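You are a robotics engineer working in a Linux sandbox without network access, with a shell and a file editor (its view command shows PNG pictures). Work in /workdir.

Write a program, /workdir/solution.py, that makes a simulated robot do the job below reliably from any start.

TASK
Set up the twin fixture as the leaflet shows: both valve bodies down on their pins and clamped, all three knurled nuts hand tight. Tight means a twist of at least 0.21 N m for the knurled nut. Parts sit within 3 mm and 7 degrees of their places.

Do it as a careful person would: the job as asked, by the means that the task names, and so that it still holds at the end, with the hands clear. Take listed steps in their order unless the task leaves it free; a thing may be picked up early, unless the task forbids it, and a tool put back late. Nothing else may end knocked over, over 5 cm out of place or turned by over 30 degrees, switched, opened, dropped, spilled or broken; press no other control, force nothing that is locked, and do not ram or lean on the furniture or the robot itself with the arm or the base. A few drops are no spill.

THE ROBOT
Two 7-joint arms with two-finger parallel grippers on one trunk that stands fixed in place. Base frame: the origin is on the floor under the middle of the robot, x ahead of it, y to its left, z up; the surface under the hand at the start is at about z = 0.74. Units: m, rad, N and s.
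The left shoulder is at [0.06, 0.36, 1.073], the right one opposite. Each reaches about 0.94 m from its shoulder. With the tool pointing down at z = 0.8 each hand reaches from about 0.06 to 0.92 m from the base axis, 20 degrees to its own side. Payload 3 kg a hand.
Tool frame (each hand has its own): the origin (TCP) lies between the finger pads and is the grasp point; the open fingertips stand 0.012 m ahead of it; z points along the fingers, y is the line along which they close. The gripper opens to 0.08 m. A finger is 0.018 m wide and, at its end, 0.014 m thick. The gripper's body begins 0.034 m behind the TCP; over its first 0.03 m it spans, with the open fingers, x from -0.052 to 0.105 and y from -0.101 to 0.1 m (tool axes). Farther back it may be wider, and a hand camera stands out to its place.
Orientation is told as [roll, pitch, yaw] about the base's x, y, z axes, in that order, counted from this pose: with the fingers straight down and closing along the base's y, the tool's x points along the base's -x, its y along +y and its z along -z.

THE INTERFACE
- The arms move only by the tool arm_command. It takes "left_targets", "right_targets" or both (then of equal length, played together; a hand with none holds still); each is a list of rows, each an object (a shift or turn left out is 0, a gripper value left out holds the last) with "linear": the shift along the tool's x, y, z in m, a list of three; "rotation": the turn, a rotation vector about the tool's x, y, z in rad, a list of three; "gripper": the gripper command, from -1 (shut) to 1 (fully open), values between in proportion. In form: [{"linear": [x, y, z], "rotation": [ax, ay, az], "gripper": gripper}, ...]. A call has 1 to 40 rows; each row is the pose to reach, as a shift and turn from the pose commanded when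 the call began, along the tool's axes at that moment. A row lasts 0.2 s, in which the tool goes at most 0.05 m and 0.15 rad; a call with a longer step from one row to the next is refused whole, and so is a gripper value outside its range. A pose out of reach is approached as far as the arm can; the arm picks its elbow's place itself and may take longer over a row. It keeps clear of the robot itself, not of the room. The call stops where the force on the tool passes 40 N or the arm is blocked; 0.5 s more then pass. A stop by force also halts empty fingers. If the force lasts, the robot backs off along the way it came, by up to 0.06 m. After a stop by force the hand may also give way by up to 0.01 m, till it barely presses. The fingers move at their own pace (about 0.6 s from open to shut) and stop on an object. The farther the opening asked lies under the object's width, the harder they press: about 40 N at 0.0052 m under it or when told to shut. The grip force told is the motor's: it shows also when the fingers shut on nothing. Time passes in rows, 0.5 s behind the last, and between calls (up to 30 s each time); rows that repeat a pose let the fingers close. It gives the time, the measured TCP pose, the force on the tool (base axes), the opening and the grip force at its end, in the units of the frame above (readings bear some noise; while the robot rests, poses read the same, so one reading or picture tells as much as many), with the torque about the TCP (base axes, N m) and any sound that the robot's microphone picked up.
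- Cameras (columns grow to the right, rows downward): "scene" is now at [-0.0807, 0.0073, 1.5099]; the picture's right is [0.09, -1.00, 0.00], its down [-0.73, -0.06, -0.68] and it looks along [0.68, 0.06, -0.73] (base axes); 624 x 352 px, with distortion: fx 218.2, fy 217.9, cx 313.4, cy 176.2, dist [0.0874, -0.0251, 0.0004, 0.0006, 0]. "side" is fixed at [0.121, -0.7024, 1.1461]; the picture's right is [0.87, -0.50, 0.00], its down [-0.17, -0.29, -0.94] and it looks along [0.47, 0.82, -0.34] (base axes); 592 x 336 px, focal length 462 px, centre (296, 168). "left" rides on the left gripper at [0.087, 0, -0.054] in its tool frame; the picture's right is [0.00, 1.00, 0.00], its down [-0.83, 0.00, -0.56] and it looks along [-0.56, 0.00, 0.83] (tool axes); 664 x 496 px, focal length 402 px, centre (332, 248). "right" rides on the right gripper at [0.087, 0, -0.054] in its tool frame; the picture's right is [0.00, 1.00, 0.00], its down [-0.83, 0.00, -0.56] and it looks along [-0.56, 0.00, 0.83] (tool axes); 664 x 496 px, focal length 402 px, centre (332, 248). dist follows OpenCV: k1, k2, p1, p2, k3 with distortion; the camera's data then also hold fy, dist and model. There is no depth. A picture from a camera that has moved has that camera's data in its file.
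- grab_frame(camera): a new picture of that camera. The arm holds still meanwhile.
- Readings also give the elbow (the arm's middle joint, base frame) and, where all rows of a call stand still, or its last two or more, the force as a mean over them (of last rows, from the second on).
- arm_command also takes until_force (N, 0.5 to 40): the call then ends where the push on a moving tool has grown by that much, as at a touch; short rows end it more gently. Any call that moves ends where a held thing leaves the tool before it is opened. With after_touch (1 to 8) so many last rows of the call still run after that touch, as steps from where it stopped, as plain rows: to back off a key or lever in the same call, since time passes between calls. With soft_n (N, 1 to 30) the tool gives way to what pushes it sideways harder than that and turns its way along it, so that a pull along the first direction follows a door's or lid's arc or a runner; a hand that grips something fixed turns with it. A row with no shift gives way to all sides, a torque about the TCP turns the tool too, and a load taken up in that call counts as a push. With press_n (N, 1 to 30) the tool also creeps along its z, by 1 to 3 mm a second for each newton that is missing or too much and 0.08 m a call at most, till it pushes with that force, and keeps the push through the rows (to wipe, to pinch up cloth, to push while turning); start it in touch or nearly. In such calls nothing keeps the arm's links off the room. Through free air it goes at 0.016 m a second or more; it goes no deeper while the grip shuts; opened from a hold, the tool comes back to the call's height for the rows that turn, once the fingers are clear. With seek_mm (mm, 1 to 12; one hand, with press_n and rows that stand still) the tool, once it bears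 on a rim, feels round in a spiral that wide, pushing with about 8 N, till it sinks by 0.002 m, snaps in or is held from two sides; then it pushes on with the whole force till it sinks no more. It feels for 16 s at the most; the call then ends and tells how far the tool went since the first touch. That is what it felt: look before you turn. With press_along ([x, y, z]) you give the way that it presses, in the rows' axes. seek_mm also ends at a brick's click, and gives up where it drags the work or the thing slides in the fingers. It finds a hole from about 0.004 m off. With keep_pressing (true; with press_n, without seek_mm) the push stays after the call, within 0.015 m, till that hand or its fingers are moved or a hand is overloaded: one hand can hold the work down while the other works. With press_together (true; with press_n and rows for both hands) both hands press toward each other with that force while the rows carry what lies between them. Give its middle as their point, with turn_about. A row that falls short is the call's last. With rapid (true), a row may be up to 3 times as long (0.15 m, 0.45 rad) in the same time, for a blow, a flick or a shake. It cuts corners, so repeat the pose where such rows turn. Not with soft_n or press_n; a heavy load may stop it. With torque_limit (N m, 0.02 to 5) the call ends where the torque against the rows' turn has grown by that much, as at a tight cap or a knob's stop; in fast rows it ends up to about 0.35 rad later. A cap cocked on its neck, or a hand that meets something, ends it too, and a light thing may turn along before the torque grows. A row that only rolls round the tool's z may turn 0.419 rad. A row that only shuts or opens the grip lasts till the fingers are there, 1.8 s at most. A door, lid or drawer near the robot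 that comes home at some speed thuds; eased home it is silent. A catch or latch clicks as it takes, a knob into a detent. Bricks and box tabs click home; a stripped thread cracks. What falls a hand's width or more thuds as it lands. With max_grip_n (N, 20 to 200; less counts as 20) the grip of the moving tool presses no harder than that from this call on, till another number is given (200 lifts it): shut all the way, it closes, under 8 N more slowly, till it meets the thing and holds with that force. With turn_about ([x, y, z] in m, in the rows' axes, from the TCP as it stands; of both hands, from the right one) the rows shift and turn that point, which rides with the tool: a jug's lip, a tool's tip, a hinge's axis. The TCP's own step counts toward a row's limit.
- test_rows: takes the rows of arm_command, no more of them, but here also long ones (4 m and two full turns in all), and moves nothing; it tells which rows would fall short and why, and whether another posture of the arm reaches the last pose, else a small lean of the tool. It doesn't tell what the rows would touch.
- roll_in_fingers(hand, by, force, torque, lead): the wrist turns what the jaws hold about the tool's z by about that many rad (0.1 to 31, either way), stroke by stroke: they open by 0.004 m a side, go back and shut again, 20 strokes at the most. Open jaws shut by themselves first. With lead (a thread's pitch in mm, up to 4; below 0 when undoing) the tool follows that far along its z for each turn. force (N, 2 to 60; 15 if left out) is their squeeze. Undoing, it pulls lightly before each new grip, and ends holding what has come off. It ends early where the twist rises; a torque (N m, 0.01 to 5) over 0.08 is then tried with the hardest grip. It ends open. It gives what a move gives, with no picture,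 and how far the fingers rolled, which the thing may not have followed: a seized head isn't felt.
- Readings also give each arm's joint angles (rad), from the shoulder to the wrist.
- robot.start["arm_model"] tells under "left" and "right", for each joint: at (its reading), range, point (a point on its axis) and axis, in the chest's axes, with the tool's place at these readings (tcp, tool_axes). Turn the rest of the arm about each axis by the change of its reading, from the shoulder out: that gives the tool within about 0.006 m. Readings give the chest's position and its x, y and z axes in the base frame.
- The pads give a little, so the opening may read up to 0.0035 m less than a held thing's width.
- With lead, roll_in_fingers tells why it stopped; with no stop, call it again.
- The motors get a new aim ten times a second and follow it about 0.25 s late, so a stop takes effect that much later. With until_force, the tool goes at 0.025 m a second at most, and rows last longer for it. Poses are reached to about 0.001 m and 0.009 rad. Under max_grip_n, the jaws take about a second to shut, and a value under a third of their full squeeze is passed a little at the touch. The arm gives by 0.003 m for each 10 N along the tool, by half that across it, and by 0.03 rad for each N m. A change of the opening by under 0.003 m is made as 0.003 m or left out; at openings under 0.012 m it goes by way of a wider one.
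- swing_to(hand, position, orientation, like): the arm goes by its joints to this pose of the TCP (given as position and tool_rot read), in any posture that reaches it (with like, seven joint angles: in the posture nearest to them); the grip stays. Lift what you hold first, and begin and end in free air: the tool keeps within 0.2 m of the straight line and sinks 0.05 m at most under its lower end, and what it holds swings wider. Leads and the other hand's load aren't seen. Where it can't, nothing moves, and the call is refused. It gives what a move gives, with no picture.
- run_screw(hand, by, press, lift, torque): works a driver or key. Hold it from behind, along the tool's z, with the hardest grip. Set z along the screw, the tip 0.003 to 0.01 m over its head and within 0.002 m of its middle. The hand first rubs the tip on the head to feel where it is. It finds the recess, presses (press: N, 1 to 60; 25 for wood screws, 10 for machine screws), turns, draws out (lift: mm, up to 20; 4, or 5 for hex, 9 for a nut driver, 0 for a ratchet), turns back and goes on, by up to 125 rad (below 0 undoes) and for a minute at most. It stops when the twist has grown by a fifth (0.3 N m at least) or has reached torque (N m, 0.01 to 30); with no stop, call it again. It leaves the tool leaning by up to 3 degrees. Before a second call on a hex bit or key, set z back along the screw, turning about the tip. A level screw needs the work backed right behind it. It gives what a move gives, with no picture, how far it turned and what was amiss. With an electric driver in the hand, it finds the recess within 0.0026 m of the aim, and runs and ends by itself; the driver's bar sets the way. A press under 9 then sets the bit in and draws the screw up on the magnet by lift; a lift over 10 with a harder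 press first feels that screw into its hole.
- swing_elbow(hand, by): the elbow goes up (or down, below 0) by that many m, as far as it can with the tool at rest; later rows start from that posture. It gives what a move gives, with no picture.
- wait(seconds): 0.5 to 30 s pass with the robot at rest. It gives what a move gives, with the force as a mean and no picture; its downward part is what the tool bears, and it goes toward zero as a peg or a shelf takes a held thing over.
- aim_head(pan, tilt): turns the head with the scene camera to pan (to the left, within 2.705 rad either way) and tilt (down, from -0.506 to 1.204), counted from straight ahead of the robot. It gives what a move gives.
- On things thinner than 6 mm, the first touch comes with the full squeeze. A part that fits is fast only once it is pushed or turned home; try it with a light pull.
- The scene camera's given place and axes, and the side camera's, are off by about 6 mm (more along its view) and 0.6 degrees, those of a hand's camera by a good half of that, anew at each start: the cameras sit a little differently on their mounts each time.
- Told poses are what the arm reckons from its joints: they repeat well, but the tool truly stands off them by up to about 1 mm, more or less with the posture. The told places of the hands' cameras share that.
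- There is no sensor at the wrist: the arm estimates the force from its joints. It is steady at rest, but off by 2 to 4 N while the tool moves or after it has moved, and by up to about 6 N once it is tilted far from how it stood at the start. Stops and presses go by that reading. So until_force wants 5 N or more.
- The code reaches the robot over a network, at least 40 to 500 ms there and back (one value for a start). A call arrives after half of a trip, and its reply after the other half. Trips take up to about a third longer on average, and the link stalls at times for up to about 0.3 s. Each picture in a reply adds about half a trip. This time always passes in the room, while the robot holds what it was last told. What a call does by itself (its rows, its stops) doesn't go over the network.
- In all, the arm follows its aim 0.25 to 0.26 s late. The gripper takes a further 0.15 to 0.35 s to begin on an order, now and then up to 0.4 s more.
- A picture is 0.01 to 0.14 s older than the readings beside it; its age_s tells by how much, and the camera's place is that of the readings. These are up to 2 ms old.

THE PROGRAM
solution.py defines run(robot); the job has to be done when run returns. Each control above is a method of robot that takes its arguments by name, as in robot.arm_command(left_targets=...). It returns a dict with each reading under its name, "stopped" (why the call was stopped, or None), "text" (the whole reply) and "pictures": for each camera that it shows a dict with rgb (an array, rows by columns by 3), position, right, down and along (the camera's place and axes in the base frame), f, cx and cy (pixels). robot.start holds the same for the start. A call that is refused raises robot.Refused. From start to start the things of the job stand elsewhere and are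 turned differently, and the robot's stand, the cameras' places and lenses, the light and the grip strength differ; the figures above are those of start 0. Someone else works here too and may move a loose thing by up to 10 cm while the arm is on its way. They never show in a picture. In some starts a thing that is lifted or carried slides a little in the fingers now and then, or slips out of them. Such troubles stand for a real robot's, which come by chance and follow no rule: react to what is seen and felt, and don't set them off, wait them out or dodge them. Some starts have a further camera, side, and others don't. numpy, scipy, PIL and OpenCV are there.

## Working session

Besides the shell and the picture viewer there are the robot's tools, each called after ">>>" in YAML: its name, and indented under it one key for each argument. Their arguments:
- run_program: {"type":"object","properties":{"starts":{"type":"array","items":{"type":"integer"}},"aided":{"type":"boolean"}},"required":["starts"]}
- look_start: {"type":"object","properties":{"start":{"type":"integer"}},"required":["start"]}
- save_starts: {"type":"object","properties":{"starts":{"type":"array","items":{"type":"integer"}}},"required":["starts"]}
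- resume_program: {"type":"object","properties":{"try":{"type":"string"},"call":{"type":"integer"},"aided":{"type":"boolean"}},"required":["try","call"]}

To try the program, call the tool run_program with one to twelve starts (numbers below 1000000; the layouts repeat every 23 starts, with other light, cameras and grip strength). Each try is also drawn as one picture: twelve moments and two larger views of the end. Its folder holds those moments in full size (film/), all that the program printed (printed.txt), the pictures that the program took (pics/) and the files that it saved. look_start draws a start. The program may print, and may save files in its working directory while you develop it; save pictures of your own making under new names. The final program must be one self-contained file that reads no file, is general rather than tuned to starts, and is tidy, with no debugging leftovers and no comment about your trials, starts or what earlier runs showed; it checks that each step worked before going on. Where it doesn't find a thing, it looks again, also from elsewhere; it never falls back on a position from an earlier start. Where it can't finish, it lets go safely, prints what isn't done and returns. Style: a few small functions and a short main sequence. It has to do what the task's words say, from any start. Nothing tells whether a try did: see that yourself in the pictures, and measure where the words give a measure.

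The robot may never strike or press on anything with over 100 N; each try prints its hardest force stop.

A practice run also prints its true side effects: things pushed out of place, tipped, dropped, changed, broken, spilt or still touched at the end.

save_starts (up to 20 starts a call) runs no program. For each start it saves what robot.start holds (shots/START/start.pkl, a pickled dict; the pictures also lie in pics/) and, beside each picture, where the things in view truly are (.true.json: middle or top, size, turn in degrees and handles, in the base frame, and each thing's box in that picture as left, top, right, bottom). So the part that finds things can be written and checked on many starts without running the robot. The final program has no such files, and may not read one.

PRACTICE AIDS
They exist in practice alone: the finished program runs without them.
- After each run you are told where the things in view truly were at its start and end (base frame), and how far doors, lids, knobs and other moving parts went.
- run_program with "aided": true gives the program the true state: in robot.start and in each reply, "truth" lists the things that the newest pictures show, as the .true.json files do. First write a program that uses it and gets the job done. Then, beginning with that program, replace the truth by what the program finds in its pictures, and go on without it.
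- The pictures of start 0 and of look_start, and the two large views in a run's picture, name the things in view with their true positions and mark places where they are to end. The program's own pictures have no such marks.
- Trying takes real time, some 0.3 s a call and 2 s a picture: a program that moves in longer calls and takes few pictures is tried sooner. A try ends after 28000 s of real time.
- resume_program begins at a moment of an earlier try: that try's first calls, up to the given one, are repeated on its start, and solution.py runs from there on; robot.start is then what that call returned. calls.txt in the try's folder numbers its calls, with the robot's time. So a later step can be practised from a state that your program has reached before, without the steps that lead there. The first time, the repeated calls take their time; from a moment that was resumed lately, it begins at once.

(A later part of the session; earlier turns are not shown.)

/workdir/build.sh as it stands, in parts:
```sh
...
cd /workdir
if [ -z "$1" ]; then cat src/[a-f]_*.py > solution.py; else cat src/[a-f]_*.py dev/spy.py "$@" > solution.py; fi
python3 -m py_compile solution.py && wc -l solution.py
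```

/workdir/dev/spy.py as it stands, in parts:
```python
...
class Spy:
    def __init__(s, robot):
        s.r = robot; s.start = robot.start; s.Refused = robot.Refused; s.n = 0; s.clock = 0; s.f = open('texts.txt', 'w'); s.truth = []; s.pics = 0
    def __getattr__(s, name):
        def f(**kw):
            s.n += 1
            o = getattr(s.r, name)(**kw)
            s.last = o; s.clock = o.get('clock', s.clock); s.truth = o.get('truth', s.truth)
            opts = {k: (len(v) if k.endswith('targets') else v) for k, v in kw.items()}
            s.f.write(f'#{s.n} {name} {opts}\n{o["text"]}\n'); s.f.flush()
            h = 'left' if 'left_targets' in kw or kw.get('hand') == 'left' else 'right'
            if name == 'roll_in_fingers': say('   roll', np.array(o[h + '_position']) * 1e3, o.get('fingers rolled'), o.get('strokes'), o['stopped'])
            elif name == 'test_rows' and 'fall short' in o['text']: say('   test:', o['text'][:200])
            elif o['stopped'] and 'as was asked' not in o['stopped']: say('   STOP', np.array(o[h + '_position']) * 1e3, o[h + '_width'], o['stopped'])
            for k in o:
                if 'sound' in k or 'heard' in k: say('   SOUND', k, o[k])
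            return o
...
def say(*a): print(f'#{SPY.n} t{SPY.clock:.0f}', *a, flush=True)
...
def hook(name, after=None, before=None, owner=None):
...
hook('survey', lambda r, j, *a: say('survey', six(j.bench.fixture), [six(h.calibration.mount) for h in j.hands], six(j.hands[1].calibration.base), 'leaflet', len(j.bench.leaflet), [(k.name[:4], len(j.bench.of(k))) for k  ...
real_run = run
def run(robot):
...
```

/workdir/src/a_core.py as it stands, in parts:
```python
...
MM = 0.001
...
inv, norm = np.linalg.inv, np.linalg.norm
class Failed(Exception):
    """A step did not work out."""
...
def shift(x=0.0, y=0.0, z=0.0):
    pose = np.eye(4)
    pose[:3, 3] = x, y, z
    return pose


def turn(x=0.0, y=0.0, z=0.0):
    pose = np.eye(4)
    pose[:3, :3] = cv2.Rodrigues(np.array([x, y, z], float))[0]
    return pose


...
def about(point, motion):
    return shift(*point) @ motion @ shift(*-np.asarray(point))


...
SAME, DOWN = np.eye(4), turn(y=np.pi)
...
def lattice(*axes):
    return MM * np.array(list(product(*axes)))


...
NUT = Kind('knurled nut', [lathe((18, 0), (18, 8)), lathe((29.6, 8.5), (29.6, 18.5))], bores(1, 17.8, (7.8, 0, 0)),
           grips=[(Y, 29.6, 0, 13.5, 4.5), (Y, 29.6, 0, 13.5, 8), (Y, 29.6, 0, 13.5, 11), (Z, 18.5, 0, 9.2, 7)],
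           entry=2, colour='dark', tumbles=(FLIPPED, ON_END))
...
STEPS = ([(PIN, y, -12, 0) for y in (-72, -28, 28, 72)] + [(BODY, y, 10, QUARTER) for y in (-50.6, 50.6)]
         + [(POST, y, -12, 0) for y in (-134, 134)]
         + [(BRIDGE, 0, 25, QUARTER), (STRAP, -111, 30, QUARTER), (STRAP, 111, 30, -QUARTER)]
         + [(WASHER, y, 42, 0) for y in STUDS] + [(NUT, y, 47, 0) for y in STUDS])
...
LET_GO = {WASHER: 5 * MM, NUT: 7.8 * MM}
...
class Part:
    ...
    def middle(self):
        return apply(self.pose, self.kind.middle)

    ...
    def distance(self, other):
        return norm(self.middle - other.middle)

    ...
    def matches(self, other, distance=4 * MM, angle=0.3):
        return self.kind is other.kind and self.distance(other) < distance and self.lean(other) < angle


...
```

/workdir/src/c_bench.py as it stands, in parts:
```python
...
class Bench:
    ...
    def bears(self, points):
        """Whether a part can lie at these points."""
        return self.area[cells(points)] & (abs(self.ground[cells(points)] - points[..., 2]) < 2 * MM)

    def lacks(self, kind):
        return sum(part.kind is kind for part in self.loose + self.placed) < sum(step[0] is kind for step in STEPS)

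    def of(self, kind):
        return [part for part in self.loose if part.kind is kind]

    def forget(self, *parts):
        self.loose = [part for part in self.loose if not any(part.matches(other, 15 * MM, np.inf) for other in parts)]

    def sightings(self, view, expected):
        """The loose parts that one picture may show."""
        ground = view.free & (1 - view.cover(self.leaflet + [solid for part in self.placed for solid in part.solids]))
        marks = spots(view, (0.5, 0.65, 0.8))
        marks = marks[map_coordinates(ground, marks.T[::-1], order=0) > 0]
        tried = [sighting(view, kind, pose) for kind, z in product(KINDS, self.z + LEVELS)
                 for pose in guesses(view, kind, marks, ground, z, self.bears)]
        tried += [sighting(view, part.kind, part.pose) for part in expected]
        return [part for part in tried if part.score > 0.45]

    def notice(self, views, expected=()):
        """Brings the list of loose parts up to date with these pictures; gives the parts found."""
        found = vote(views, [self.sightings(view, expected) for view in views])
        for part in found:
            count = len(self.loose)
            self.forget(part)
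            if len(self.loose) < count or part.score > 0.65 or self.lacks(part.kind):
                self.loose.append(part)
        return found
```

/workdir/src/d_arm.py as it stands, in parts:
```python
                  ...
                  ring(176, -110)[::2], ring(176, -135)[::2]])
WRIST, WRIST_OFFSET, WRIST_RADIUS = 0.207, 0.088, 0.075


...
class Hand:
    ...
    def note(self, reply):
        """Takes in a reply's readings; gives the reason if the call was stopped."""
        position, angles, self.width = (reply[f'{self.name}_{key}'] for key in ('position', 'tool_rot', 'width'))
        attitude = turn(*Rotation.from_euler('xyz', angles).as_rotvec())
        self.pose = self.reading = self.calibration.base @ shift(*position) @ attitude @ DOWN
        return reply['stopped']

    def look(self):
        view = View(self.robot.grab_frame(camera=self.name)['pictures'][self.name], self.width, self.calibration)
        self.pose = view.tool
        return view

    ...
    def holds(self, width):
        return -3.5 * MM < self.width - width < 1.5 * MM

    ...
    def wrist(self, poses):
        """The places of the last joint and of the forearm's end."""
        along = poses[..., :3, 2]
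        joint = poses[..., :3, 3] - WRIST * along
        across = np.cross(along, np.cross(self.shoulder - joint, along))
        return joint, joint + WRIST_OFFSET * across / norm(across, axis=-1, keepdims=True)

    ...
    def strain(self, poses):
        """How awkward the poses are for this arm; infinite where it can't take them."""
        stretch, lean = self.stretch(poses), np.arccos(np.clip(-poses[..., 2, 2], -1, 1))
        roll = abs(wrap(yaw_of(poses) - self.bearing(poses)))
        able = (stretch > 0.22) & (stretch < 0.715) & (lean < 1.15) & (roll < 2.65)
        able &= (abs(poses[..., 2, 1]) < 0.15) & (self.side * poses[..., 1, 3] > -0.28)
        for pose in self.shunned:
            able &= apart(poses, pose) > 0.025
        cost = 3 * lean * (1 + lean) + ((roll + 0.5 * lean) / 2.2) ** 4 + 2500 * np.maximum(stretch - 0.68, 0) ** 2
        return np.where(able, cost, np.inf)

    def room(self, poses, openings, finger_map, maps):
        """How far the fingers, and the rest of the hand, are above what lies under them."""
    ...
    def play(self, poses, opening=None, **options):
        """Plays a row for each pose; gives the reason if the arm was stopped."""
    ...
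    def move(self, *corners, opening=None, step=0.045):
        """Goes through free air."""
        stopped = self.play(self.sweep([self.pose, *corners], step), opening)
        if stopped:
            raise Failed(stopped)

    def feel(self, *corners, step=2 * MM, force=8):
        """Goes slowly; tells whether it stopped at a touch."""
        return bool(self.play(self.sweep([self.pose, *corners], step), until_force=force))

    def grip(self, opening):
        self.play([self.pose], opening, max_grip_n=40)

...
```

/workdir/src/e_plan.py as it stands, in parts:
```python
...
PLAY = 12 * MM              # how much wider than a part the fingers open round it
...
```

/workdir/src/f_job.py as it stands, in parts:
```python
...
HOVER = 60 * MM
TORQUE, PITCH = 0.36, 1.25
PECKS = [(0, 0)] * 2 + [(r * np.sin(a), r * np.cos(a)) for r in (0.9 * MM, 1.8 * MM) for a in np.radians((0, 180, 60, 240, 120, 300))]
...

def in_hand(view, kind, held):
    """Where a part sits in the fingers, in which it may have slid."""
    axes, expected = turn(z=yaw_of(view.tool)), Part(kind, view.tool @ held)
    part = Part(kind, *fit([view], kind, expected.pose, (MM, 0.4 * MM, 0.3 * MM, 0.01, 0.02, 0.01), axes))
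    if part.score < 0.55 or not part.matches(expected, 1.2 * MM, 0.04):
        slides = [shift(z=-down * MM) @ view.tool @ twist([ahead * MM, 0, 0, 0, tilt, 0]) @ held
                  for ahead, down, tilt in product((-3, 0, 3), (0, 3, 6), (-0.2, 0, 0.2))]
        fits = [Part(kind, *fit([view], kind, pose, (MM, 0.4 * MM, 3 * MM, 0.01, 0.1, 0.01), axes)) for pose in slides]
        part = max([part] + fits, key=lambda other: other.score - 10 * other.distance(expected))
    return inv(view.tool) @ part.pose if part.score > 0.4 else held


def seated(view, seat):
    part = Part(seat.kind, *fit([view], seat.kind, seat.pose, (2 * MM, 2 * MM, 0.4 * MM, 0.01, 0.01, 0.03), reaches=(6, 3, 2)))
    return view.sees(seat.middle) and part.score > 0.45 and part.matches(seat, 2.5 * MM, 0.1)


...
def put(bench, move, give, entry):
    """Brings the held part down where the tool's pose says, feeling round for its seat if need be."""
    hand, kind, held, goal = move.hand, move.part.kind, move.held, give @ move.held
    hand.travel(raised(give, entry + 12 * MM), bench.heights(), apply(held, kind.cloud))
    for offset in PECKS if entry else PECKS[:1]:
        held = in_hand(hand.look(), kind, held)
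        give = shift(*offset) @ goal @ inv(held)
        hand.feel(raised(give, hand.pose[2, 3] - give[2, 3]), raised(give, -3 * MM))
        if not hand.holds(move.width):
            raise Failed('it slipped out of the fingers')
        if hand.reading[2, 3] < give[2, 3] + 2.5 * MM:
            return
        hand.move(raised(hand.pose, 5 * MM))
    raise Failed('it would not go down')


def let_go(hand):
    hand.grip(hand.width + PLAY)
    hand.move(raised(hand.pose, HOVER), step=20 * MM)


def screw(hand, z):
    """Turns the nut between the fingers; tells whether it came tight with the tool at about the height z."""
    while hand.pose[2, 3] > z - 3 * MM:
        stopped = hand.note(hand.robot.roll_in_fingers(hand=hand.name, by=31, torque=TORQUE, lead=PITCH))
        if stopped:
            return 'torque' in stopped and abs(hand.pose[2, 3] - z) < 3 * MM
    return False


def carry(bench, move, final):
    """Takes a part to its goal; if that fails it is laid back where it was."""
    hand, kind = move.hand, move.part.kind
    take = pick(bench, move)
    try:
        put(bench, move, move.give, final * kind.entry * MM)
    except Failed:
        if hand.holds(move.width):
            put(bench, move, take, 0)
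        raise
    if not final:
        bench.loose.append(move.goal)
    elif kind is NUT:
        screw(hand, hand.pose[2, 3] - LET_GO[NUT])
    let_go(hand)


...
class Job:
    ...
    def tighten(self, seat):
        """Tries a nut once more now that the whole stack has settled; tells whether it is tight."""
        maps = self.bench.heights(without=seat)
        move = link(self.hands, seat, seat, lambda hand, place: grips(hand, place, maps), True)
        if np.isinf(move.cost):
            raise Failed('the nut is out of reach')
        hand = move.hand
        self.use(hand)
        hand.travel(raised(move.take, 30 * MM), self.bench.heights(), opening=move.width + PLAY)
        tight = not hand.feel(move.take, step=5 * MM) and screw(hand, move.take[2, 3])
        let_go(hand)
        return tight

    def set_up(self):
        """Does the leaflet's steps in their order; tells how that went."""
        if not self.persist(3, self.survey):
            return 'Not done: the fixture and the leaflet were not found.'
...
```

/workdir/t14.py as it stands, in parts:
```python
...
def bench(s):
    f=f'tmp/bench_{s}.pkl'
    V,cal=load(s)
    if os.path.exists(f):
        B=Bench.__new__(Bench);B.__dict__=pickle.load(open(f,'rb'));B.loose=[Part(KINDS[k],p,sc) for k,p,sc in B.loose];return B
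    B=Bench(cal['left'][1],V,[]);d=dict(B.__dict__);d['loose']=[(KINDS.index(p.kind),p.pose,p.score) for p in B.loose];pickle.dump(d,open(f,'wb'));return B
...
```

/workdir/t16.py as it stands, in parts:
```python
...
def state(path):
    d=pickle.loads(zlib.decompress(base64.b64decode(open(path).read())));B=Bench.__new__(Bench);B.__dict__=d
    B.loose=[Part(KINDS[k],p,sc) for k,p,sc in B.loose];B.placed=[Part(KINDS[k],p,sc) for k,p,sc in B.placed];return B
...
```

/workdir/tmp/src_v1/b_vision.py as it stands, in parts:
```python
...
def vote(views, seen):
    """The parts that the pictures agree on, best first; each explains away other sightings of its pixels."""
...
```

```bash
cd /workdir; for d in runs/012*; do echo $d $(grep -h 'finger_force' $d/texts.txt | awk '$2>20{print $1,int($2)}' | sort -n | uniq -c | tr '\n' ' '); done; sed -n '/^#140 /,/^#170 /p' runs/012_start0/printed.txt | cut -c1-170; awk '/^#141 /,/^#142 /' runs/012_start6/texts.txt | grep -v right_ | cut -c1-300;  sed -n '/^#37 /,/^#52 /p' runs/012_start2/printed.txt | cut -c1-170; sed -n '/^#124 /,/^#141 /p' runs/012_start16/printed.txt | cut -c1-170;sed -n '/^#74 /,/^#88 /p' runs/012_start0/printed.txt | cut -c1-170
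```

```text
runs/012_start0 1 left_finger_force: 27 10 left_finger_force: 39 16 left_finger_force: 40 13 right_finger_force: 39 26 right_finger_force: 40
runs/012_start16 10 left_finger_force: 42 8 left_finger_force: 43 17 right_finger_force: 42 26 right_finger_force: 43
runs/012_start2 11 left_finger_force: 24 16 left_finger_force: 25 1 right_finger_force: 20 14 right_finger_force: 24 19 right_finger_force: 25
runs/012_start6 2 left_finger_force: 37 4 left_finger_force: 38 7 left_finger_force: 39 8 left_finger_force: 40 1 left_finger_force: 41 3 right_finger_force: 37 1 right_finger_force: 38 15 right_finger_force: 39 14 right_finger_force: 40 3 right_finger_force: 41
#140 t285 bridge clamp right c1.3 w26 (0.829,-0.230,0.020) y99 p-0 st0.700 w0.8 -> (0.641,0.100,0.065) y90 p-0 st0.655 w0.1
#142 t291    located [-1.6  0.   0. ] 2.1deg sc 1.00 loose 9  true [(array([-0.5,  1.5, -1.7]), -83.0, 0)]
#147 t302    in hand [-0.1  0.7 -0.2] [0.1 0.7 0.1] sc 0.82 w 25.9  true [(array([-1.1,  0.7, -0.8]), -90.0, 0)]
#148 t308    feel True [1.5 0.6 4.6] F [0.9, -0.5, -1.3]
#150 t308    in hand [-0.   0.  -0.1] [-0.  -0.1 -0. ] sc 0.76 w 25.9  true [(array([-1. ,  0.3, -0.8]), -90.0, 0)]
#151 t311    feel True [1.2 0.9 4.5] F [0.3, -0.6, -1.5]
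#153 t312    in hand [-0.   0.1 -0.1] [-0.  -0.1 -0. ] sc 0.82 w 25.9  true [(array([-1.2,  0.6, -1. ]), -90.0, 0)]
#154 t314    feel True [ 1.6 -0.1  4.6] F [-0.6, -1.1, -1.3]
#156 t314    in hand [-0.   0.1 -0.1] [-0.  -0.1 -0. ] sc 0.80 w 25.9  true [(array([-0.5,  0.6, -0.5]), -89.0, 0)]
#157 t317    feel True [0.8 1.3 3.3] F [-0.8, -1.3, -1.7]
#159 t317    in hand [ 0.   0.1 -0. ] [-0.  -0.1  0. ] sc 0.80 w 25.9  true [(array([-0.6,  0.2, -0.9]), -90.0, 1)]
#160 t320    feel True [0.7 0.5 4.3] F [-0.4, -1.0, -0.6]
#162 t320    in hand [-0.  0. -0.] [ 0. -0. -0.] sc 0.82 w 25.9  true [(array([-0.4, -0.2, -1. ]), -90.0, 0)]
#163 t322    feel True [ 1.2 -0.2  4.5] F [-0.7, -1.1, 0.0]
#165 t323    in hand [0. 0. 0.] [-0. -0.  0.] sc 0.80 w 25.9  true [(array([-0.6,  0.2, -1.1]), -90.0, 0)]
#166 t326    feel False [ 0.7  0.5 -0.5] F [-0.9, -1.0, 4.2]
#169 t329    seated True [ 1.  -0.6 -0.2] 0.88  true [(array([ 0.3,  0.3, -1.7]), -90.0, 0)]
#170 t329 strap clamp right c9.0 w26 (0.885,-0.181,0.016) y54 p-25 st0.714 w-0.1 -> (0.641,-0.039,0.066) y90 p-25 st0.547 w0.3
#141 arm_command {'left_targets': 9, 'until_force': 8}
clock: 328.1
left_position: [0.5233, 0.3616, 0.7831]
left_tool_rot: [-0.001, -0.518, -0.072]
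left_force: [2.2, 2.5, 1.2]
left_wrist_torque: [-0.06, 0.25, -0.19]
left_width: 0.0281
left_finger_force: 0.0
left_joint angles: [-0.159, 0.517, 0.127, 2.691, -0.012, -0.578, -0.124]
left_elbow: [0.286, 0.386, 1.3069]
left hand out of reach, approached as far as the arm can: row 4 (row 4: joint 6 at its end (1 is at the shoulder); short by 0.003 m and 0.0 rad)
left joints allow a turn about the tool's z of: [3.84, -2.269]
chest position: [0.0, -0.0001, 1.0732]
chest axes: [[1.0, 0.0, 0.0001], [0.0, 1.0, 0.0001], [-0.0001, -0.0001, 1.0]]
head pan, tilt: [0.136, 0.864]
#142 arm_command {'left_targets': 1, 'max_grip_n': 40}
#37 t86 locating pin right c0.5 w8 (0.497,0.005,0.037) y89 p-0 st0.489 w0.1 -> (0.589,-0.123,0.045) y75 p-0 st0.499 w0.1
#39 t94    located [-0.6  1.2  0. ] 0.0deg sc 0.90 loose 17  true [(array([ 0.1,  0.2, -0.2]), -99.0, 0)]
#44 t104    in hand [ 0.8  2.4 -1.8] [ 0.2  1.7 -0. ] sc 0.58 w 7.0  true [(array([-0.1, -1.9,  2.4]), -113.0, 2)]
#45 t108    feel True [ 1.  -0.4  9.9] F [2.1, 0.9, 2.0]
#47 t110    in hand [-0.5 -0.7  0.1] [-0.   5.4  0. ] sc 0.68 w 7.0  true [(array([ 0.4, -2.2,  1.9]), -113.0, 0)]
#48 t114    feel True [ 0.4  0.4 -0.3] F [1.7, 1.2, 2.7]
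#51 t117    seated True [ 0.2 -0.1 -0.1] 0.53  true [(array([ 0.7,  0.7, -0.2]), -114.0, 0)]
#53 t124 locating pin left c0.5 w8 (0.774,0.210,0.037) y-60 p-0 st0.647 w-0.1 -> (0.589,-0.079,0.045) y-75 p-0 st0.605 w0.2
#55 t131    located [-1.6 -0.3  0. ] 0.0deg sc 0.89 loose 16  true [(array([ 0.1,  0.9, -0.2]), 153.0, 0)]
#60 t142    in hand [ 0.2  0.1 -0. ] [-0.1 -0.1  0. ] sc 0.63 w 7.0  true [(array([-0. ,  1.4,  0.5]), 138.0, 0)]
#61 t147    feel True [ 0.9 -0.1 -0.1] F [-1.2, -0.2, 2.4]
#64 t150    seated True [ 0.3 -0.5  0. ] 0.63  true [(array([ 0.6,  0.7, -0.2]), 138.0, 0)]
#65 t150 locating pin left c0.6 w8 (0.747,0.284,0.037) y-45 p-0 st0.610 w0.1 -> (0.589,-0.023,0.045) y-75 p-0 st0.571 w0.1
#67 t157    located [ 0.1 -0.4  0. ] 0.0deg sc 0.92 loose 15  true [(array([ 0.5,  0.7, -0.2]), -75.0, 0)]
#72 t168    in hand [-0.2  0.7 -0.1] [-0.1 -0.4  0. ] sc 0.81 w 7.0  true [(array([ 0.2,  0.8, -0.1]), -104.0, 1)]
#73 t172    feel False [ 0.7  0.4 -0.1] F [-2.0, 1.4, 6.9]
#76 t175    seated True [ 0.2  0.1 -0.1] 0.76  true [(array([ 0.6,  0.7, -0.2]), -105.0, 0)]
#77 t175 locating pin STOPOVER left c16.5 w18 (0.496,0.076,0.017) y-1 p-25 st0.398 w1.4 -> (0.540,-0.106,0.045) y-135 p65 st0.633 w-0.8
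#79 t186    located [0.3 0.3 0. ] 0.6deg sc 0.73 loose 14  true [(array([ 0.3,  0.7, -0.1]), -90.0, 90)]
#84 t201    in hand [ 1.4  1.5 -2.3] [-0.   8.7 -0. ] sc 0.97 w 16.6  true [(array([ 0.1, -0. ,  1.5]), 123.0, 0)]
#85 t204    feel False [ 0.9 -0.4 -1.5] F [-1.4, 0.6, 4.2]
#88 t207 locating pin left c0.7 w8 (0.545,-0.101,0.057) y-90 p-0 st0.585 w-0.0 -> (0.589,0.021,0.045) y-75 p-0 st0.547 w0.0
#90 t213    located [-1.8 -2.8  0. ] 0.0deg sc 0.79 loose 14  true [(array([ 0.4,  0.5, -0.2]), 122.0, 0)]
#95 t223    in hand [ 0.1  0.1 -0.1] [-0.1 -0.3  0. ] sc 0.63 w 7.0  true [(array([ 1. ,  1. , -0.4]), 137.0, 0)]
#96 t228    feel False [ 0.6 -0.  -0.3] F [-2.7, 2.5, 5.2]
#99 t231    seated True [ 0.4 -0.1 -0. ] 0.65  true [(array([ 0.6,  0.7, -0.2]), 138.0, 0)]
#100 t231 valve body left c0.8 w50 (0.430,-0.028,0.018) y-16 p-0 st0.461 w1.3 -> (0.589,-0.101,0.048) y-90 p-0 st0.619 w-0.1
#102 t236    located [ 0.2 -0.1  0. ] 0.1deg sc 1.00 loose 13  true [(array([ 0.7,  0.4, -0.2]), 165.0, 0)]
#107 t248    in hand [ 0.  -0.7  0.4] [-0.3 -0.1 -0.1] sc 0.94 w 49.9  true [(array([0.6, 0.7, 0. ]), 90.0, 0)]
#108 t253    feel False [ 0.7  0.4 -0.2] F [-2.8, 3.0, 4.7]
#111 t256    seated True [ 0.3 -0.1 -0.3] 0.78  true [(array([ 0.7,  0.3, -0.2]), 90.0, 0)]
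#112 t256 valve body left c0.6 w50 (0.435,0.144,0.018) y-57 p-0 st0.362 w0.3 -> (0.589,-0.000,0.048) y-90 p-0 st0.558 w-0.2
#114 t261    located [-0.2  0.1  0. ] 0.1deg sc 0.99 loose 12  true [(array([ 0.2,  0.4, -0.2]), 123.0, 0)]
#119 t272    in hand [-0.  -0.4  0.1] [-0.2  0.1 -0.1] sc 0.87 w 49.9  true [(array([ 0.4,  0.1, -0.5]), 90.0, 0)]
#120 t277    feel True [ 1.1  0.4 -0.2] F [-1.5, 0.3, 1.5]
#123 t280    seated True [ 0.7 -0.2 -0.3] 0.8  true [(array([ 1.6,  0.1, -0.2]), 90.0, 0)]
#124 t280 heel post left c0.4 w16 (0.473,0.378,0.039) y-14 p-0 st0.337 w0.5 -> (0.589,-0.185,0.047) y-90 p-0 st0.676 w0.0
#126 t287    located [-0.3 -0.   0. ] 0.0deg sc 0.99 loose 11  true [(array([ 0.2,  0.7, -0.7]), -138.0, 0)]
#131 t300    in hand [-0.1  0.2 -0.1] [ 0.3 -0.2 -0. ] sc 0.72 w 15.1  true [(array([ 0.6,  0.7, -0.7]), 147.0, 0)]
#132 t305    feel False [ 0.8 -0.1  0.2] F [-3.1, 1.4, 6.1]
#135 t308    seated True [ 0.1 -0.1 -0. ] 0.88  true [(array([ 0.7,  0.7, -0.7]), 146.0, 0)]
#136 t308 heel post left c0.4 w16 (0.542,0.419,0.039) y-44 p-0 st0.407 w-0.1 -> (0.589,0.083,0.047) y-75 p-0 st0.516 w-0.0
#138 t316    located [0.3 0.2 0. ] 0.0deg sc 0.99 loose 10  true [(array([ 0.2,  0.8, -0.7]), -148.0, 0)]
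#143 t327    in hand [-0.1 -0.1 -0.1] [ 0.1 -0.8 -0. ] sc 0.78 w 15.1  true [(array([0.5, 0.5, 0.1]), -179.0, 0)]
#144 t332    feel False [1.  0.1 0.1] F [-3.5, 1.1, 7.4]
#147 t335    seated True [ 0.3 -0.2 -0. ] 0.88  true [(array([ 0.5,  0.7, -0.7]), -179.0, 0)]
#149 t342 bridge clamp right c0.2 w26 (0.486,-0.275,0.019) y82 p-0 st0.362 w0.5 -> (0.589,-0.051,0.064) y90 p-0 st0.529 w0.3
#151 t348    located [-0.1  1.5  0. ] 0.3deg sc 1.00 loose 9  true [(array([ 0.4,  0.3, -0.7]), 82.0, 0)]
#156 t359    in hand [-0.1  0.1 -0.1] [0.  0.4 0.2] sc 0.84 w 26.0  true [(array([0.1, 0.2, 0.5]), 90.0, 0)]
#157 t365    feel False [-0.2 -0.8 -0.6] F [0.9, 0.2, 5.3]
#160 t369    seated True [-0.3 -0.3 -0.3] 0.79  true [(array([ 0.6,  0.7, -0.7]), 90.0, 0)]
#161 t369 strap clamp right c0.4 w26 (0.421,-0.557,0.014) y-37 p-0 st0.342 w-0.9 -> (0.589,-0.162,0.064) y90 p-0 st0.481 w0.4
#163 t376    located [0.2 0.1 0. ] 0.2deg sc 0.87 loose 8  true [(array([ 0.2,  0.1, -0.2]), -37.0, 0)]
#168 t388    in hand [-0.2 -0.5 -0.2] [ 0.1 -0.4 -0. ] sc 0.73 w 26.0  true [(array([0.7, 0.8, 0.2]), 90.0, 0)]
#169 t394    feel False [-0.1 -0.2 -0.3] F [0.0, -1.0, 4.8]
#172 t398    seated True [ 0.1  0.4 -0.2] 0.74  true [(array([ 0.7,  0.7, -0.2]), 90.0, 0)]
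#173 t398 strap clamp right c0.5 w26 (0.625,-0.514,0.014) y-17 p-0 st0.510 w-0.8 -> (0.589,0.060,0.064) y90 p-0 st0.591 w0.1
strap clamp: it is not where it was seen
#183 t419    seated False [0. 0. 0.] 0.0 
#183 t419    seated False [0. 0. 0.] 0.0 
#183 t419    seated False [0. 0. 0.] 0.0 
#183 t419    search -> False [(array([ 628.7, -584.4,  746.2]), 0.86, 1)] TRUE [([0.63, -0.584, 0.746], 0), ([0.59, -0.161, 0.796], 0)]
#184 t419 strap clamp right c2.3 w26 (0.653,-0.589,0.016) y-11 p5 st0.575 w-0.6 -> (0.589,0.085,0.066) y90 p5 st0.618 w0.1
#186 t426    located [0.4 0.5 0. ] 0.1deg sc 0.88 loose 7  true [(array([ 1. , -0.1, -0.2]), 169.0, 0)]
#191 t441    in hand [-0.1  0.9 -3.5] [ 0.  -6.3 -0.1] sc 0.86 w 26.0  true [(array([0.8, 0.2, 0. ]), -90.0, 7)]
#192 t448    feel True [ 0.6 -0.4 -0.6] F [0.8, -1.0, 2.1]
#195 t451    seated True [ 0.3  0.3 -0.2] 0.79  true [(array([ 0.6,  0.7, -0.2]), -90.0, 0)]
#196 t451 washer right c0.3 w23 (0.665,-0.415,0.031) y-46 p-0 st0.529 w-1.5 -> (0.589,-0.155,0.078) y90 p-0 st0.482 w0.4
#198 t458    located [ 0.  -0.1  0. ] 0.0deg sc 0.79 loose 6  true [(array([ 0.5, -0.3,  0. ]), -83.0, 0)]
#203 t471    in hand [-0.1  0.4  0.1] [-0.2 -0.8  0. ] sc 0.76 w 21.9  true [(array([ 0.7, -0.2, -0.1]), 54.0, 1)]
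#204 t475    feel False [-0.1 -0.8 -2.8] F [0.7, -1.0, 0.9]
#207 t478    seated True [-0.2 -0.4 -0. ] 0.56  true [(array([ 0.7, -0.3, -0.5]), 54.0, 0)]
#208 t478 washer right c0.2 w23 (0.658,-0.355,0.031) y117 p-0 st0.519 w1.2 -> (0.589,-0.051,0.078) y90 p-0 st0.527 w0.3
#210 t483    located [-0.2  0.1  0. ] 0.0deg sc 0.93 loose 5  true [(array([0.5, 0.1, 0. ]), -83.0, 0)]
#215 t495    in hand [-0.2  0.5  0.2] [-0.1 -1.3  0. ] sc 0.82 w 21.7  true [(array([ 0.4, -0.1,  1. ]), -108.0, 1)]
#216 t499    feel False [ 0.1 -0.5 -2.9] F [0.6, 1.0, -0.5]
#219 t502    seated False [ 0.2 -0.1 -0. ] 0.43  true [(array([ 0.6, -0.3, -0.5]), -109.0, 0)]
#225 t517    seated True [ 0.6 -0.8  0. ] 0.73  true [(array([ 0.6, -0.3, -0.5]), -109.0, 0)]
#225 t517    seated True [ 0.5 -0.1 -0. ] 0.6  true [(array([ 0.6, -0.3, -0.5]), -109.0, 0)]
#225 t517    seated True [ 0.  -0.1 -0. ] 0.52  true [(array([ 0.6, -0.3, -0.5]), -109.0, 0)]
#225 t517    search -> True [(array([ 649.7, -295.2,  763. ]), 0.57, 1)] TRUE [([0.651, -0.296, 0.763], 0), ([0.59, -0.051, 0.804], 0), ([0.59, -0.155, 0.804], 0)]
#226 t517 washer right c0.3 w23 (0.650,-0.295,0.031) y135 p-0 st0.514 w1.5 -> (0.589,0.053,0.078) y75 p-0 st0.586 w-0.1
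#228 t523    located [ 0.3 -0.6  0. ] 0.0deg sc 0.81 loose 4  true [(array([ 0.9, -0.2,  0. ]), -83.0, 0)]
#233 t536    in hand [-0.2  0.2  0.1] [ 0.3 -0.6  0. ] sc 0.81 w 21.7  true [(array([ 0.5, -0.1,  0.2]), -142.0, 1)]
#234 t540    feel False [ 0.1 -1.1 -3.2] F [1.0, 0.6, -0.7]
#237 t543    seated True [-0.1 -0.6 -0. ] 0.74  true [(array([ 0.6, -0.3, -0.5]), -142.0, 0)]
#238 t543 knurled nut right c0.0 w30 (0.513,-0.431,0.018) y30 p-0 st0.386 w-0.1 -> (0.589,-0.155,0.093) y60 p-0 st0.481 w-0.1
#240 t550    located [ 0.6 -1.2  0. ] 0.0deg sc 0.64 loose 3  true [(array([ 0.8,  0.1, -0.4]), 84.0, 0)]
#245 t562    in hand [0.3 0.6 0.3] [-0.   0.2 -0. ] sc 0.60 w 29.4  true [(array([ 0.2, -0.5, -0.1]), 114.0, 0)]
#246 t566    feel False [ 0.1 -0.5 -1. ] F [1.2, 3.3, 4.0]
#247 t632    roll [ 589.5 -154.6  828.9] 18.85 7 None
#248 t694    roll [ 589.4 -154.5  825.6] 15.533 6 None
#249 t727    roll [ 589.8 -154.6  825.4] 1.937 4 the twist at the wrist rose to the torque asked for
#252 t730    seated True [-0.3  0.6 -0.2] 0.56  true [(array([ 0.7,  0.7, -0.4]), 153.0, 0)]
#254 t737 knurled nut left c0.0 w30 (0.424,-0.118,0.018) y-93 p-0 st0.524 w0.1 -> (0.589,-0.051,0.093) y-90 p-0 st0.583 w-0.1
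#256 t745    located [-0.3 -0.2  0. ] 0.0deg sc 0.50 loose 2  true [(array([ 0.6,  1.3, -0.4]), -1.0, 0)]
#261 t755    in hand [-0.1 -0.   0.1] [-0.1  0.7 -0. ] sc 0.82 w 29.5  true [(array([0.7, 0.8, 0.8]), 3.0, 0)]
#262 t759    feel True [ 0.5  0.  -0.6] F [-1.3, -0.6, 1.2]
#263 t824    roll [589.8 -50.2 830.8] 18.675 7 None
#264 t887    roll [589.9 -49.9 828.2] 15.533 6 None
#265 t912    roll [589.9 -49.9 827.9] 2.356 3 the twist at the wrist rose to the torque asked for
#268 t915    seated True [ 0.8  0.3 -0.2] 0.59  true [(array([ 0.6,  0.7, -0.4]), 44.0, 0)]
#270 t926 knurled nut STOPOVER right c4.9 w30 (0.886,-0.421,0.018) y-2 p-20 st0.692 w-0.7 -> (0.468,-0.252,0.018) y60 p-20 st0.321 w0.0
#272 t933    located [-1.  -0.3  0. ] 0.0deg sc 0.59 loose 1 
#277 t945    in hand [0.1 0.5 0.2] [-0.1 -1.   0. ] sc 0.75 w 28.8 
#278 t949    feel True [ 0.3 -0.6  0.5] F [2.4, -1.2, 2.3]
#281 t951 knurled nut right c0.0 w30 (0.469,-0.251,0.018) y60 p-0 st0.353 w0.0 -> (0.589,0.053,0.093) y90 p-0 st0.585 w0.1
#283 t955    located [ 0.7 -0.   0. ] 0.0deg sc 0.65 loose 1 
#287 t964    STOP [479.8 -82.8 807.1] 0.0 stopped in row 9 (right hand): the held thing left the tool; the commanded pose is now the measured one
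knurled nut: stopped in row 9 (right hand): the held thing left the tool; the commanded pose is now the measured one
#295 t981    seated False [-2.2 -1.  -0.1] 0.37 
#295 t981    seated False [0. 0. 0.] 0.0 
#295 t981    seated False [-1.3 -3.1 -0.1] 0.48 
#295 t981    search -> False [(array([ 476.1, -133.5,  749.4]), 0.82, 1)] TRUE [([0.59, -0.05, 0.816], 0), ([0.59, -0.154, 0.816], 0)]
#296 t981 knurled nut right c0.1 w30 (0.476,-0.134,0.018) y45 p-0 st0.401 w-0.5 -> (0.589,0.053,0.093) y75 p-0 st0.585 w-0.1
#298 t988    located [0.3 0.5 0. ] 0.0deg sc 0.65 loose 1 
#303 t999    in hand [0.1 0.6 0.2] [ 0.   0.6 -0. ] sc 0.81 w 29.0 
#304 t1003    feel False [-0.1 -1.1 -0.7] F [0.8, -0.7, 5.3]
#305 t1066    roll [589.6  52.9 828.4] 18.5 7 None
#306 t1128    roll [589.6  53.3 824.3] 15.708 6 None
#307 t1153    roll [589.6  53.1 823.5] 2.356 3 the twist at the wrist rose to the torque asked for
#310 t1156    seated True [-0.3  0.2 -0.2] 0.62 
#314 t1253    roll [ 590.7 -154.8  832.7] 14.835 9 the twist at the wrist rose to the torque asked for
#319 t1291    roll [ 589.8 -153.6  827.8] 2.862 4 the twist at the wrist rose to the torque asked for
#325 t1354    roll [589.3 -50.7 828.6] 7.679 5 the twist at the wrist rose to the torque asked for
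#330 t1395    roll [589.9 -50.8 826.5] 4.66 4 the twist at the wrist rose to the torque asked for
#336 t1475    roll [589.7  54.4 827.5] 6.37 8 None
#337 t1540    roll [590.6  52.4 831.2] 15.533 7 None
#338 t1611    roll [587.3  56.1 836.5] 15.882 6 None
#339 t1672    roll [585.9  54.2 835.8] 4.346 7 the twist at the wrist rose to the torque asked for
#344 t1711    roll [590.   54.3 827.4] 3.857 4 the twist at the wrist rose to the torque asked for
Done: all parts are seated and the nuts are tight.
#347 t1720 end
#124 t277 heel post right c0.4 w16 (0.558,0.172,0.039) y88 p-0 st0.647 w-0.1 -> (0.739,-0.186,0.047) y75 p-0 st0.618 w0.3
#126 t285    located [-0.3  1.3  0. ] 0.0deg sc 0.98 loose 12  true [(array([ 0.1, -0.3, -0.1]), 132.0, 0)]
#131 t296    in hand [-0.3  0.5  0.1] [0.8 0.4 0. ] sc 0.86 w 14.8  true [(array([ 1.5, -0.1, -0.3]), 120.0, 1)]
#132 t299    feel True [ 1.5  0.6 10.3] F [0.4, -0.7, -0.7]
#134 t300    in hand [-0.   0.1  0. ] [-0.1  0.3  0. ] sc 0.93 w 14.8  true [(array([ 1.4, -0.3,  0.1]), 120.0, 1)]
#135 t301    feel True [ 0.9 -1.5 11.7] F [2.5, -0.8, 0.7]
#137 t302    in hand [-0.  0. -0.] [-0.1  0.2  0. ] sc 0.83 w 14.8  true [(array([ 1.5,  0.2, -0.3]), 120.0, 1)]
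#138 t306    feel True [ 1.  -0.5 -0.2] F [0.3, -0.7, 1.2]
#141 t308    seated True [0.3 1.  0.1] 0.91  true [(array([ 1.5,  1.5, -0.1]), 120.0, 0)]
#74 t150 locating pin left c0.5 w8 (0.574,0.575,0.038) y-28 p-0 st0.478 w-0.1 -> (0.641,0.172,0.046) y-60 p-0 st0.529 w0.1
#76 t156    located [ 0.5 -0.8  0. ] 0.0deg sc 0.93 loose 14  true [(array([-0.9, -0.1, -1.2]), -28.0, 0)]
#81 t166    in hand [ 0.3 -0.4  0. ] [-0.   0.3  0. ] sc 0.84 w 6.7  true [(array([-0.8,  1. , -0.7]), -60.0, 0)]
#82 t169    feel True [ 0.1  1.  11.3] F [-0.6, -0.6, -0.2]
#84 t170    in hand [-0. -0. -0.] [0.  0.2 0. ] sc 0.73 w 6.7  true [(array([-1.4,  0.7, -1. ]), -60.0, 0)]
#85 t173    feel False [-0.2  0.1 -0.1] F [-2.0, 1.1, 6.5]
#88 t176    seated True [ 0.1  0.  -0.1] 0.84  true [(array([-0.8,  0.3, -1.2]), -61.0, 0)]
```

```bash
cd /workdir; cat > t19.py <<'EOF'
from t16 import *
for f in sorted(glob.glob(sys.argv[1]+'/state*')):
    B=state(f);print(f[-8:-4],[(p.kind.name[:3],*(p.middle[:2]*1e3).round().astype(int).tolist(),round(float(p.score),2),round(p.pose[2,2])) for p in B.loose if (p.pose[2,2]<.9 or p.score<.5 or len(B.of(p.kind))+sum(q.kind is p.kind for q in B.placed)>sum(s[0] is p.kind for s in STEPS))])
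EOF
for s in 0 2 6 16; do echo == $s; python3 t19.py runs/012_start$s | awk '{k=$0; sub(/^[0-9]+ /,"",k)} k!=p{print} {p=k}'; done
```

```text
== 0
0035 [('was', 712, -256, 0.48, 1)]
0048 [('was', 712, -256, 0.48, 1), ('str', 503, -87, 0.48, 1)]
0061 [('was', 712, -256, 0.48, 1), ('str', 502, -92, 0.54, -1)]
0138 [('was', 712, -256, 0.48, 1), ('str', 502, -92, 0.54, -1), ('knu', 539, 97, 0.48, 0)]
0192 [('was', 712, -256, 0.48, 1), ('knu', 615, -88, 0.57, -1), ('knu', 484, -249, 0.51, -1)]
0205 [('was', 712, -256, 0.48, 1), ('knu', 615, -88, 0.57, -1)]
0218 [('knu', 615, -88, 0.57, -1)]
0230 []
== 2
0035 [('loc', 504, 76, 0.69, 0), ('was', 650, -297, 0.48, 1)]
0051 [('was', 650, -297, 0.48, 1), ('loc', 503, 76, 0.71, 0)]
0087 [('was', 650, -297, 0.48, 1)]
0225 []
== 6
0035 [('hee', 536, 360, 0.84, 0), ('loc', 547, -18, 0.78, 0), ('was', 742, -406, 0.33, 1), ('was', 776, -290, 0.27, 1)]
0085 [('hee', 536, 360, 0.84, 0), ('was', 742, -406, 0.33, 1), ('was', 776, -290, 0.27, 1)]
0123 [('was', 742, -406, 0.33, 1), ('was', 776, -290, 0.27, 1), ('hee', 532, 359, 0.61, 0)]
0136 [('was', 742, -406, 0.33, 1), ('was', 776, -290, 0.27, 1), ('hee', 536, 360, 0.89, 0)]
0149 [('was', 742, -406, 0.33, 1), ('was', 776, -290, 0.27, 1), ('hee', 536, 360, 0.85, 0)]
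0166 [('was', 742, -406, 0.33, 1), ('was', 776, -290, 0.27, 1), ('hee', 504, 332, 0.81, 0)]
0177 [('was', 742, -406, 0.33, 1), ('was', 776, -290, 0.27, 1)]
0238 [('was', 776, -290, 0.27, 1)]
0250 []
== 16
0035 [('was', 821, -399, 0.4, 1), ('was', 832, -340, 0.3, 1), ('was', 838, -280, 0.3, 1)]
0048 [('loc', 702, 230, 0.9, 1), ('loc', 951, 299, 0.83, 1), ('was', 821, -399, 0.4, 1), ('was', 832, -340, 0.3, 1), ('was', 838, -280, 0.3, 1), ('loc', 638, 112, 0.83, 1), ('loc', 710, 247, 0.78, 0)]
0060 [('loc', 702, 230, 0.9, 1), ('loc', 951, 299, 0.83, 1), ('was', 821, -399, 0.4, 1), ('was', 832, -340, 0.3, 1), ('was', 838, -280, 0.3, 1), ('loc', 710, 247, 0.78, 0)]
0073 [('loc', 951, 299, 0.83, 1), ('was', 821, -399, 0.4, 1), ('was', 832, -340, 0.3, 1), ('was', 838, -280, 0.3, 1), ('loc', 710, 247, 0.78, 0)]
0084 [('was', 821, -399, 0.4, 1), ('was', 832, -340, 0.3, 1), ('was', 838, -280, 0.3, 1), ('loc', 710, 247, 0.78, 0), ('loc', 620, 109, 1.0, 1)]
0096 [('was', 821, -399, 0.4, 1), ('was', 832, -340, 0.3, 1), ('was', 838, -280, 0.3, 1), ('loc', 710, 247, 0.78, 0), ('bri', 579, -109, 0.59, -1)]
0109 [('was', 821, -399, 0.4, 1), ('was', 832, -340, 0.3, 1), ('was', 838, -280, 0.3, 1), ('loc', 710, 247, 0.78, 0)]
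0185 [('was', 821, -399, 0.4, 1), ('was', 832, -340, 0.3, 1), ('was', 838, -280, 0.3, 1), ('loc', 710, 247, 0.78, 0), ('str', 603, -338, 0.48, 1)]
0197 [('was', 821, -399, 0.4, 1), ('was', 832, -340, 0.3, 1), ('was', 838, -280, 0.3, 1), ('loc', 710, 247, 0.78, 0)]
0209 [('was', 838, -280, 0.3, 1), ('loc', 710, 247, 0.78, 0)]
0221 [('loc', 710, 247, 0.78, 0)]
```

```bash
cd /workdir; python3 - <<'EOF'
def sub(f,a,b,n=1):
    s=open(f).read(); assert a in s,(f,a); open(f,'w').write(s.replace(a,b,n))
def cut(f,a,b,new):
    s=open(f).read(); i=s.index(a); j=s.index(b,i) if b else len(s); open(f,'w').write(s[:i]+new+s[j:])
f='src/c_bench.py'
sub(f,"def sightings(self, view, expected):","def sightings(self, view, expected=()):")
cut(f,"    def notice(",None,'''    def notice(self, views):
        """Adds the loose parts in these pictures that aren't known yet."""
        for part in vote(views, [self.sightings(view) for view in views]):
            new = all(other.distance(part) > 15 * MM for other in self.of(part.kind))
            if new and (part.score > 0.65 or self.lacks(part.kind)):
                self.loose.append(part)
''')
f='src/d_arm.py'
sub(f,"""        position, angles, self.width = (reply[f'{self.name}_{key}'] for key in ('position', 'tool_rot', 'width'))
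""","""        position, angles, self.width, self.torque = (reply[f'{self.name}_{key}'] for key in READINGS)
""")
sub(f,"WRIST, WRIST_OFFSET, WRIST_RADIUS = 0.207, 0.088, 0.075\n","UPPER_ARM, FOREARM, WRIST, WRIST_OFFSET, WRIST_RADIUS = 0.327, 0.393, 0.207, 0.088, 0.075\nREADINGS = ('position', 'tool_rot', 'width', 'wrist_torque')\n")
sub(f,"""        return np.where(able, cost, np.inf)

    def room""","""        return np.where(able, cost + 6 * self.bent_back(poses), np.inf)

    def bent_back(self, poses):
        \"\"\"Whether the wrist has to bend outward from the forearm to about its limit.\"\"\"
        line = self.wrist(poses)[1] - self.shoulder
        length = norm(line, axis=-1)
        forearm = np.arccos(np.minimum((FOREARM ** 2 + length ** 2 - UPPER_ARM ** 2) / (2 * FOREARM * length), 1))
        return np.arccos((line * poses[..., :3, 2]).sum(-1) / length) < forearm - 0.33

    def room""")
f='src/f_job.py'
cut(f,"TORQUE, PITCH","def in_hand",'''PITCH = 1.25                                # mm, of the studs' thread
SNUG, TIGHT, AMPLE = 0.22, 0.25, 0.34       # N m: to run a nut down to, to accept with a margin, to stop at
PECKS = [SAME] * 2 + [shift(radius * MM * np.sin(angle), radius * MM * np.cos(angle)) @ turn(z=0.017 * np.sin(2 * angle))
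                      for radius, angle in product((0.8, 1.7), np.radians((180, 0, 120, 300, 240, 60)))]


def locate(bench, hand, part):
    """Looks at a part from close by and gives it as it truly lies."""
    view = hand.look()
    seeds = [Part(part.kind, shift(*offset) @ part.pose) for offset in lattice(range(-6, 7, 3), range(-6, 7, 3), [0])]
    for found in vote([view], [bench.sightings(view, seeds)]):
        if found.matches(part, 12 * MM):
            bench.forget(part)
            bench.loose.append(found)
            return found
    raise Failed('it is not where it was seen')


''')
sub(f,"""    for offset in PECKS if entry else PECKS[:1]:""","""    for peck in PECKS if entry else PECKS[:1]:""")
sub(f,"give = shift(*offset) @ goal @ inv(held)","give = about(goal[:3, 3], peck) @ goal @ inv(held)")
cut(f,"def screw(","def carry(",'''def run_down(hand):
    """Spins the nut between the fingers till it bears."""
    for _ in range(4):
        if hand.note(hand.robot.roll_in_fingers(hand=hand.name, by=31, torque=SNUG, lead=PITCH)):
            return


def nip_up(hand, width):
    """Turns the nut between the fingers in small steps; gives the most twist that it bore over six of them."""
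    start, most = hand.pose, 0.0
    for _ in range(3):
        hand.grip(0)
        twists = [0.0] * 5
        while most < AMPLE and len(twists) < 33 and hand.holds(width) and not hand.play([hand.pose @ turn(z=0.022)]):
            twists.append(hand.torque[2])
            most = max(most, np.mean(twists[-6:]))
        hand.grip(width + PLAY)
        if most >= AMPLE:
            break
        hand.move(start)
    return most


''')
sub(f,"        screw(hand, hand.pose[2, 3] - LET_GO[NUT])\n","        run_down(hand)\n")
sub(f,'''        """Tries a nut once more now that the whole stack has settled; tells whether it is tight."""''','''        """Tightens a nut that has been run down; tells whether it is tight."""''')
sub(f,"""        tight = not hand.feel(move.take, step=5 * MM) and screw(hand, move.take[2, 3])
        let_go(hand)
        return tight
""","""        hand.feel(move.take, step=5 * MM)
        tight = nip_up(hand, move.width) >= TIGHT
        if not tight:
            run_down(hand)
        let_go(hand)
        return tight and seated(hand.look(), seat)
""")
f='dev/spy.py'
sub(f,"real_run = run","""hook('nip_up', lambda r, h, w: say(f'   twist {r:.2f}', ' '.join(SPY.tw)), before=lambda h, w: setattr(SPY, 'tw', []))
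real_run = run""")
sub(f,"s.pics = 0","s.pics = 0; s.tw = []")
sub(f,"            if name == 'roll_in_fingers'","            if name == 'arm_command': s.tw.append('|%.0f|' % o[h + '_finger_force'] if 'max_grip_n' in kw else '%.0f' % (100 * o[h + '_wrist_torque'][2]))\n            if name == 'roll_in_fingers'")
EOF
sed -i 's/\[:260\]/[:420]/' brief.py; python3 t14.py 6 2; ./build.sh dev/full.py
```

```text
locating pin 177; valve body 388; heel post 360; bridge clamp 708; strap clamp 876; washer 216; knurled nut 288; == 6 [ 0.64 -0.  ]
locati STOP r c15.8 w18 (0.539,-0.018,0.017) yaw    1 pitch -30 st 0.457 w -1.4 -> (0.591,0.054,0.045) yaw  135 pitch  60 st 0.612 w 0.9 3.7s
heel p  l c13.5 w16 (0.525,0.361,0.017) yaw   -4 pitch -25 st 0.340 w 0.7 -> (0.647,0.140,0.044) yaw   45 pitch  65 st 0.673 w 1.9 5.0s
== 2 [ 0.59 -0.05]
locati STOP l c16.5 w18 (0.496,0.076,0.017) yaw   -1 pitch -25 st 0.398 w 1.4 -> (0.540,-0.106,0.045) yaw -135 pitch  65 st 0.633 w -0.8 3.7s
knurle STOP r c4.9 w30 (0.887,-0.421,0.018) yaw   -2 pitch -20 st 0.692 w -0.7 -> (0.430,0.148,0.018) yaw  105 pitch -20 st 0.518 w 0.1 3.1s
1268 solution.py
```

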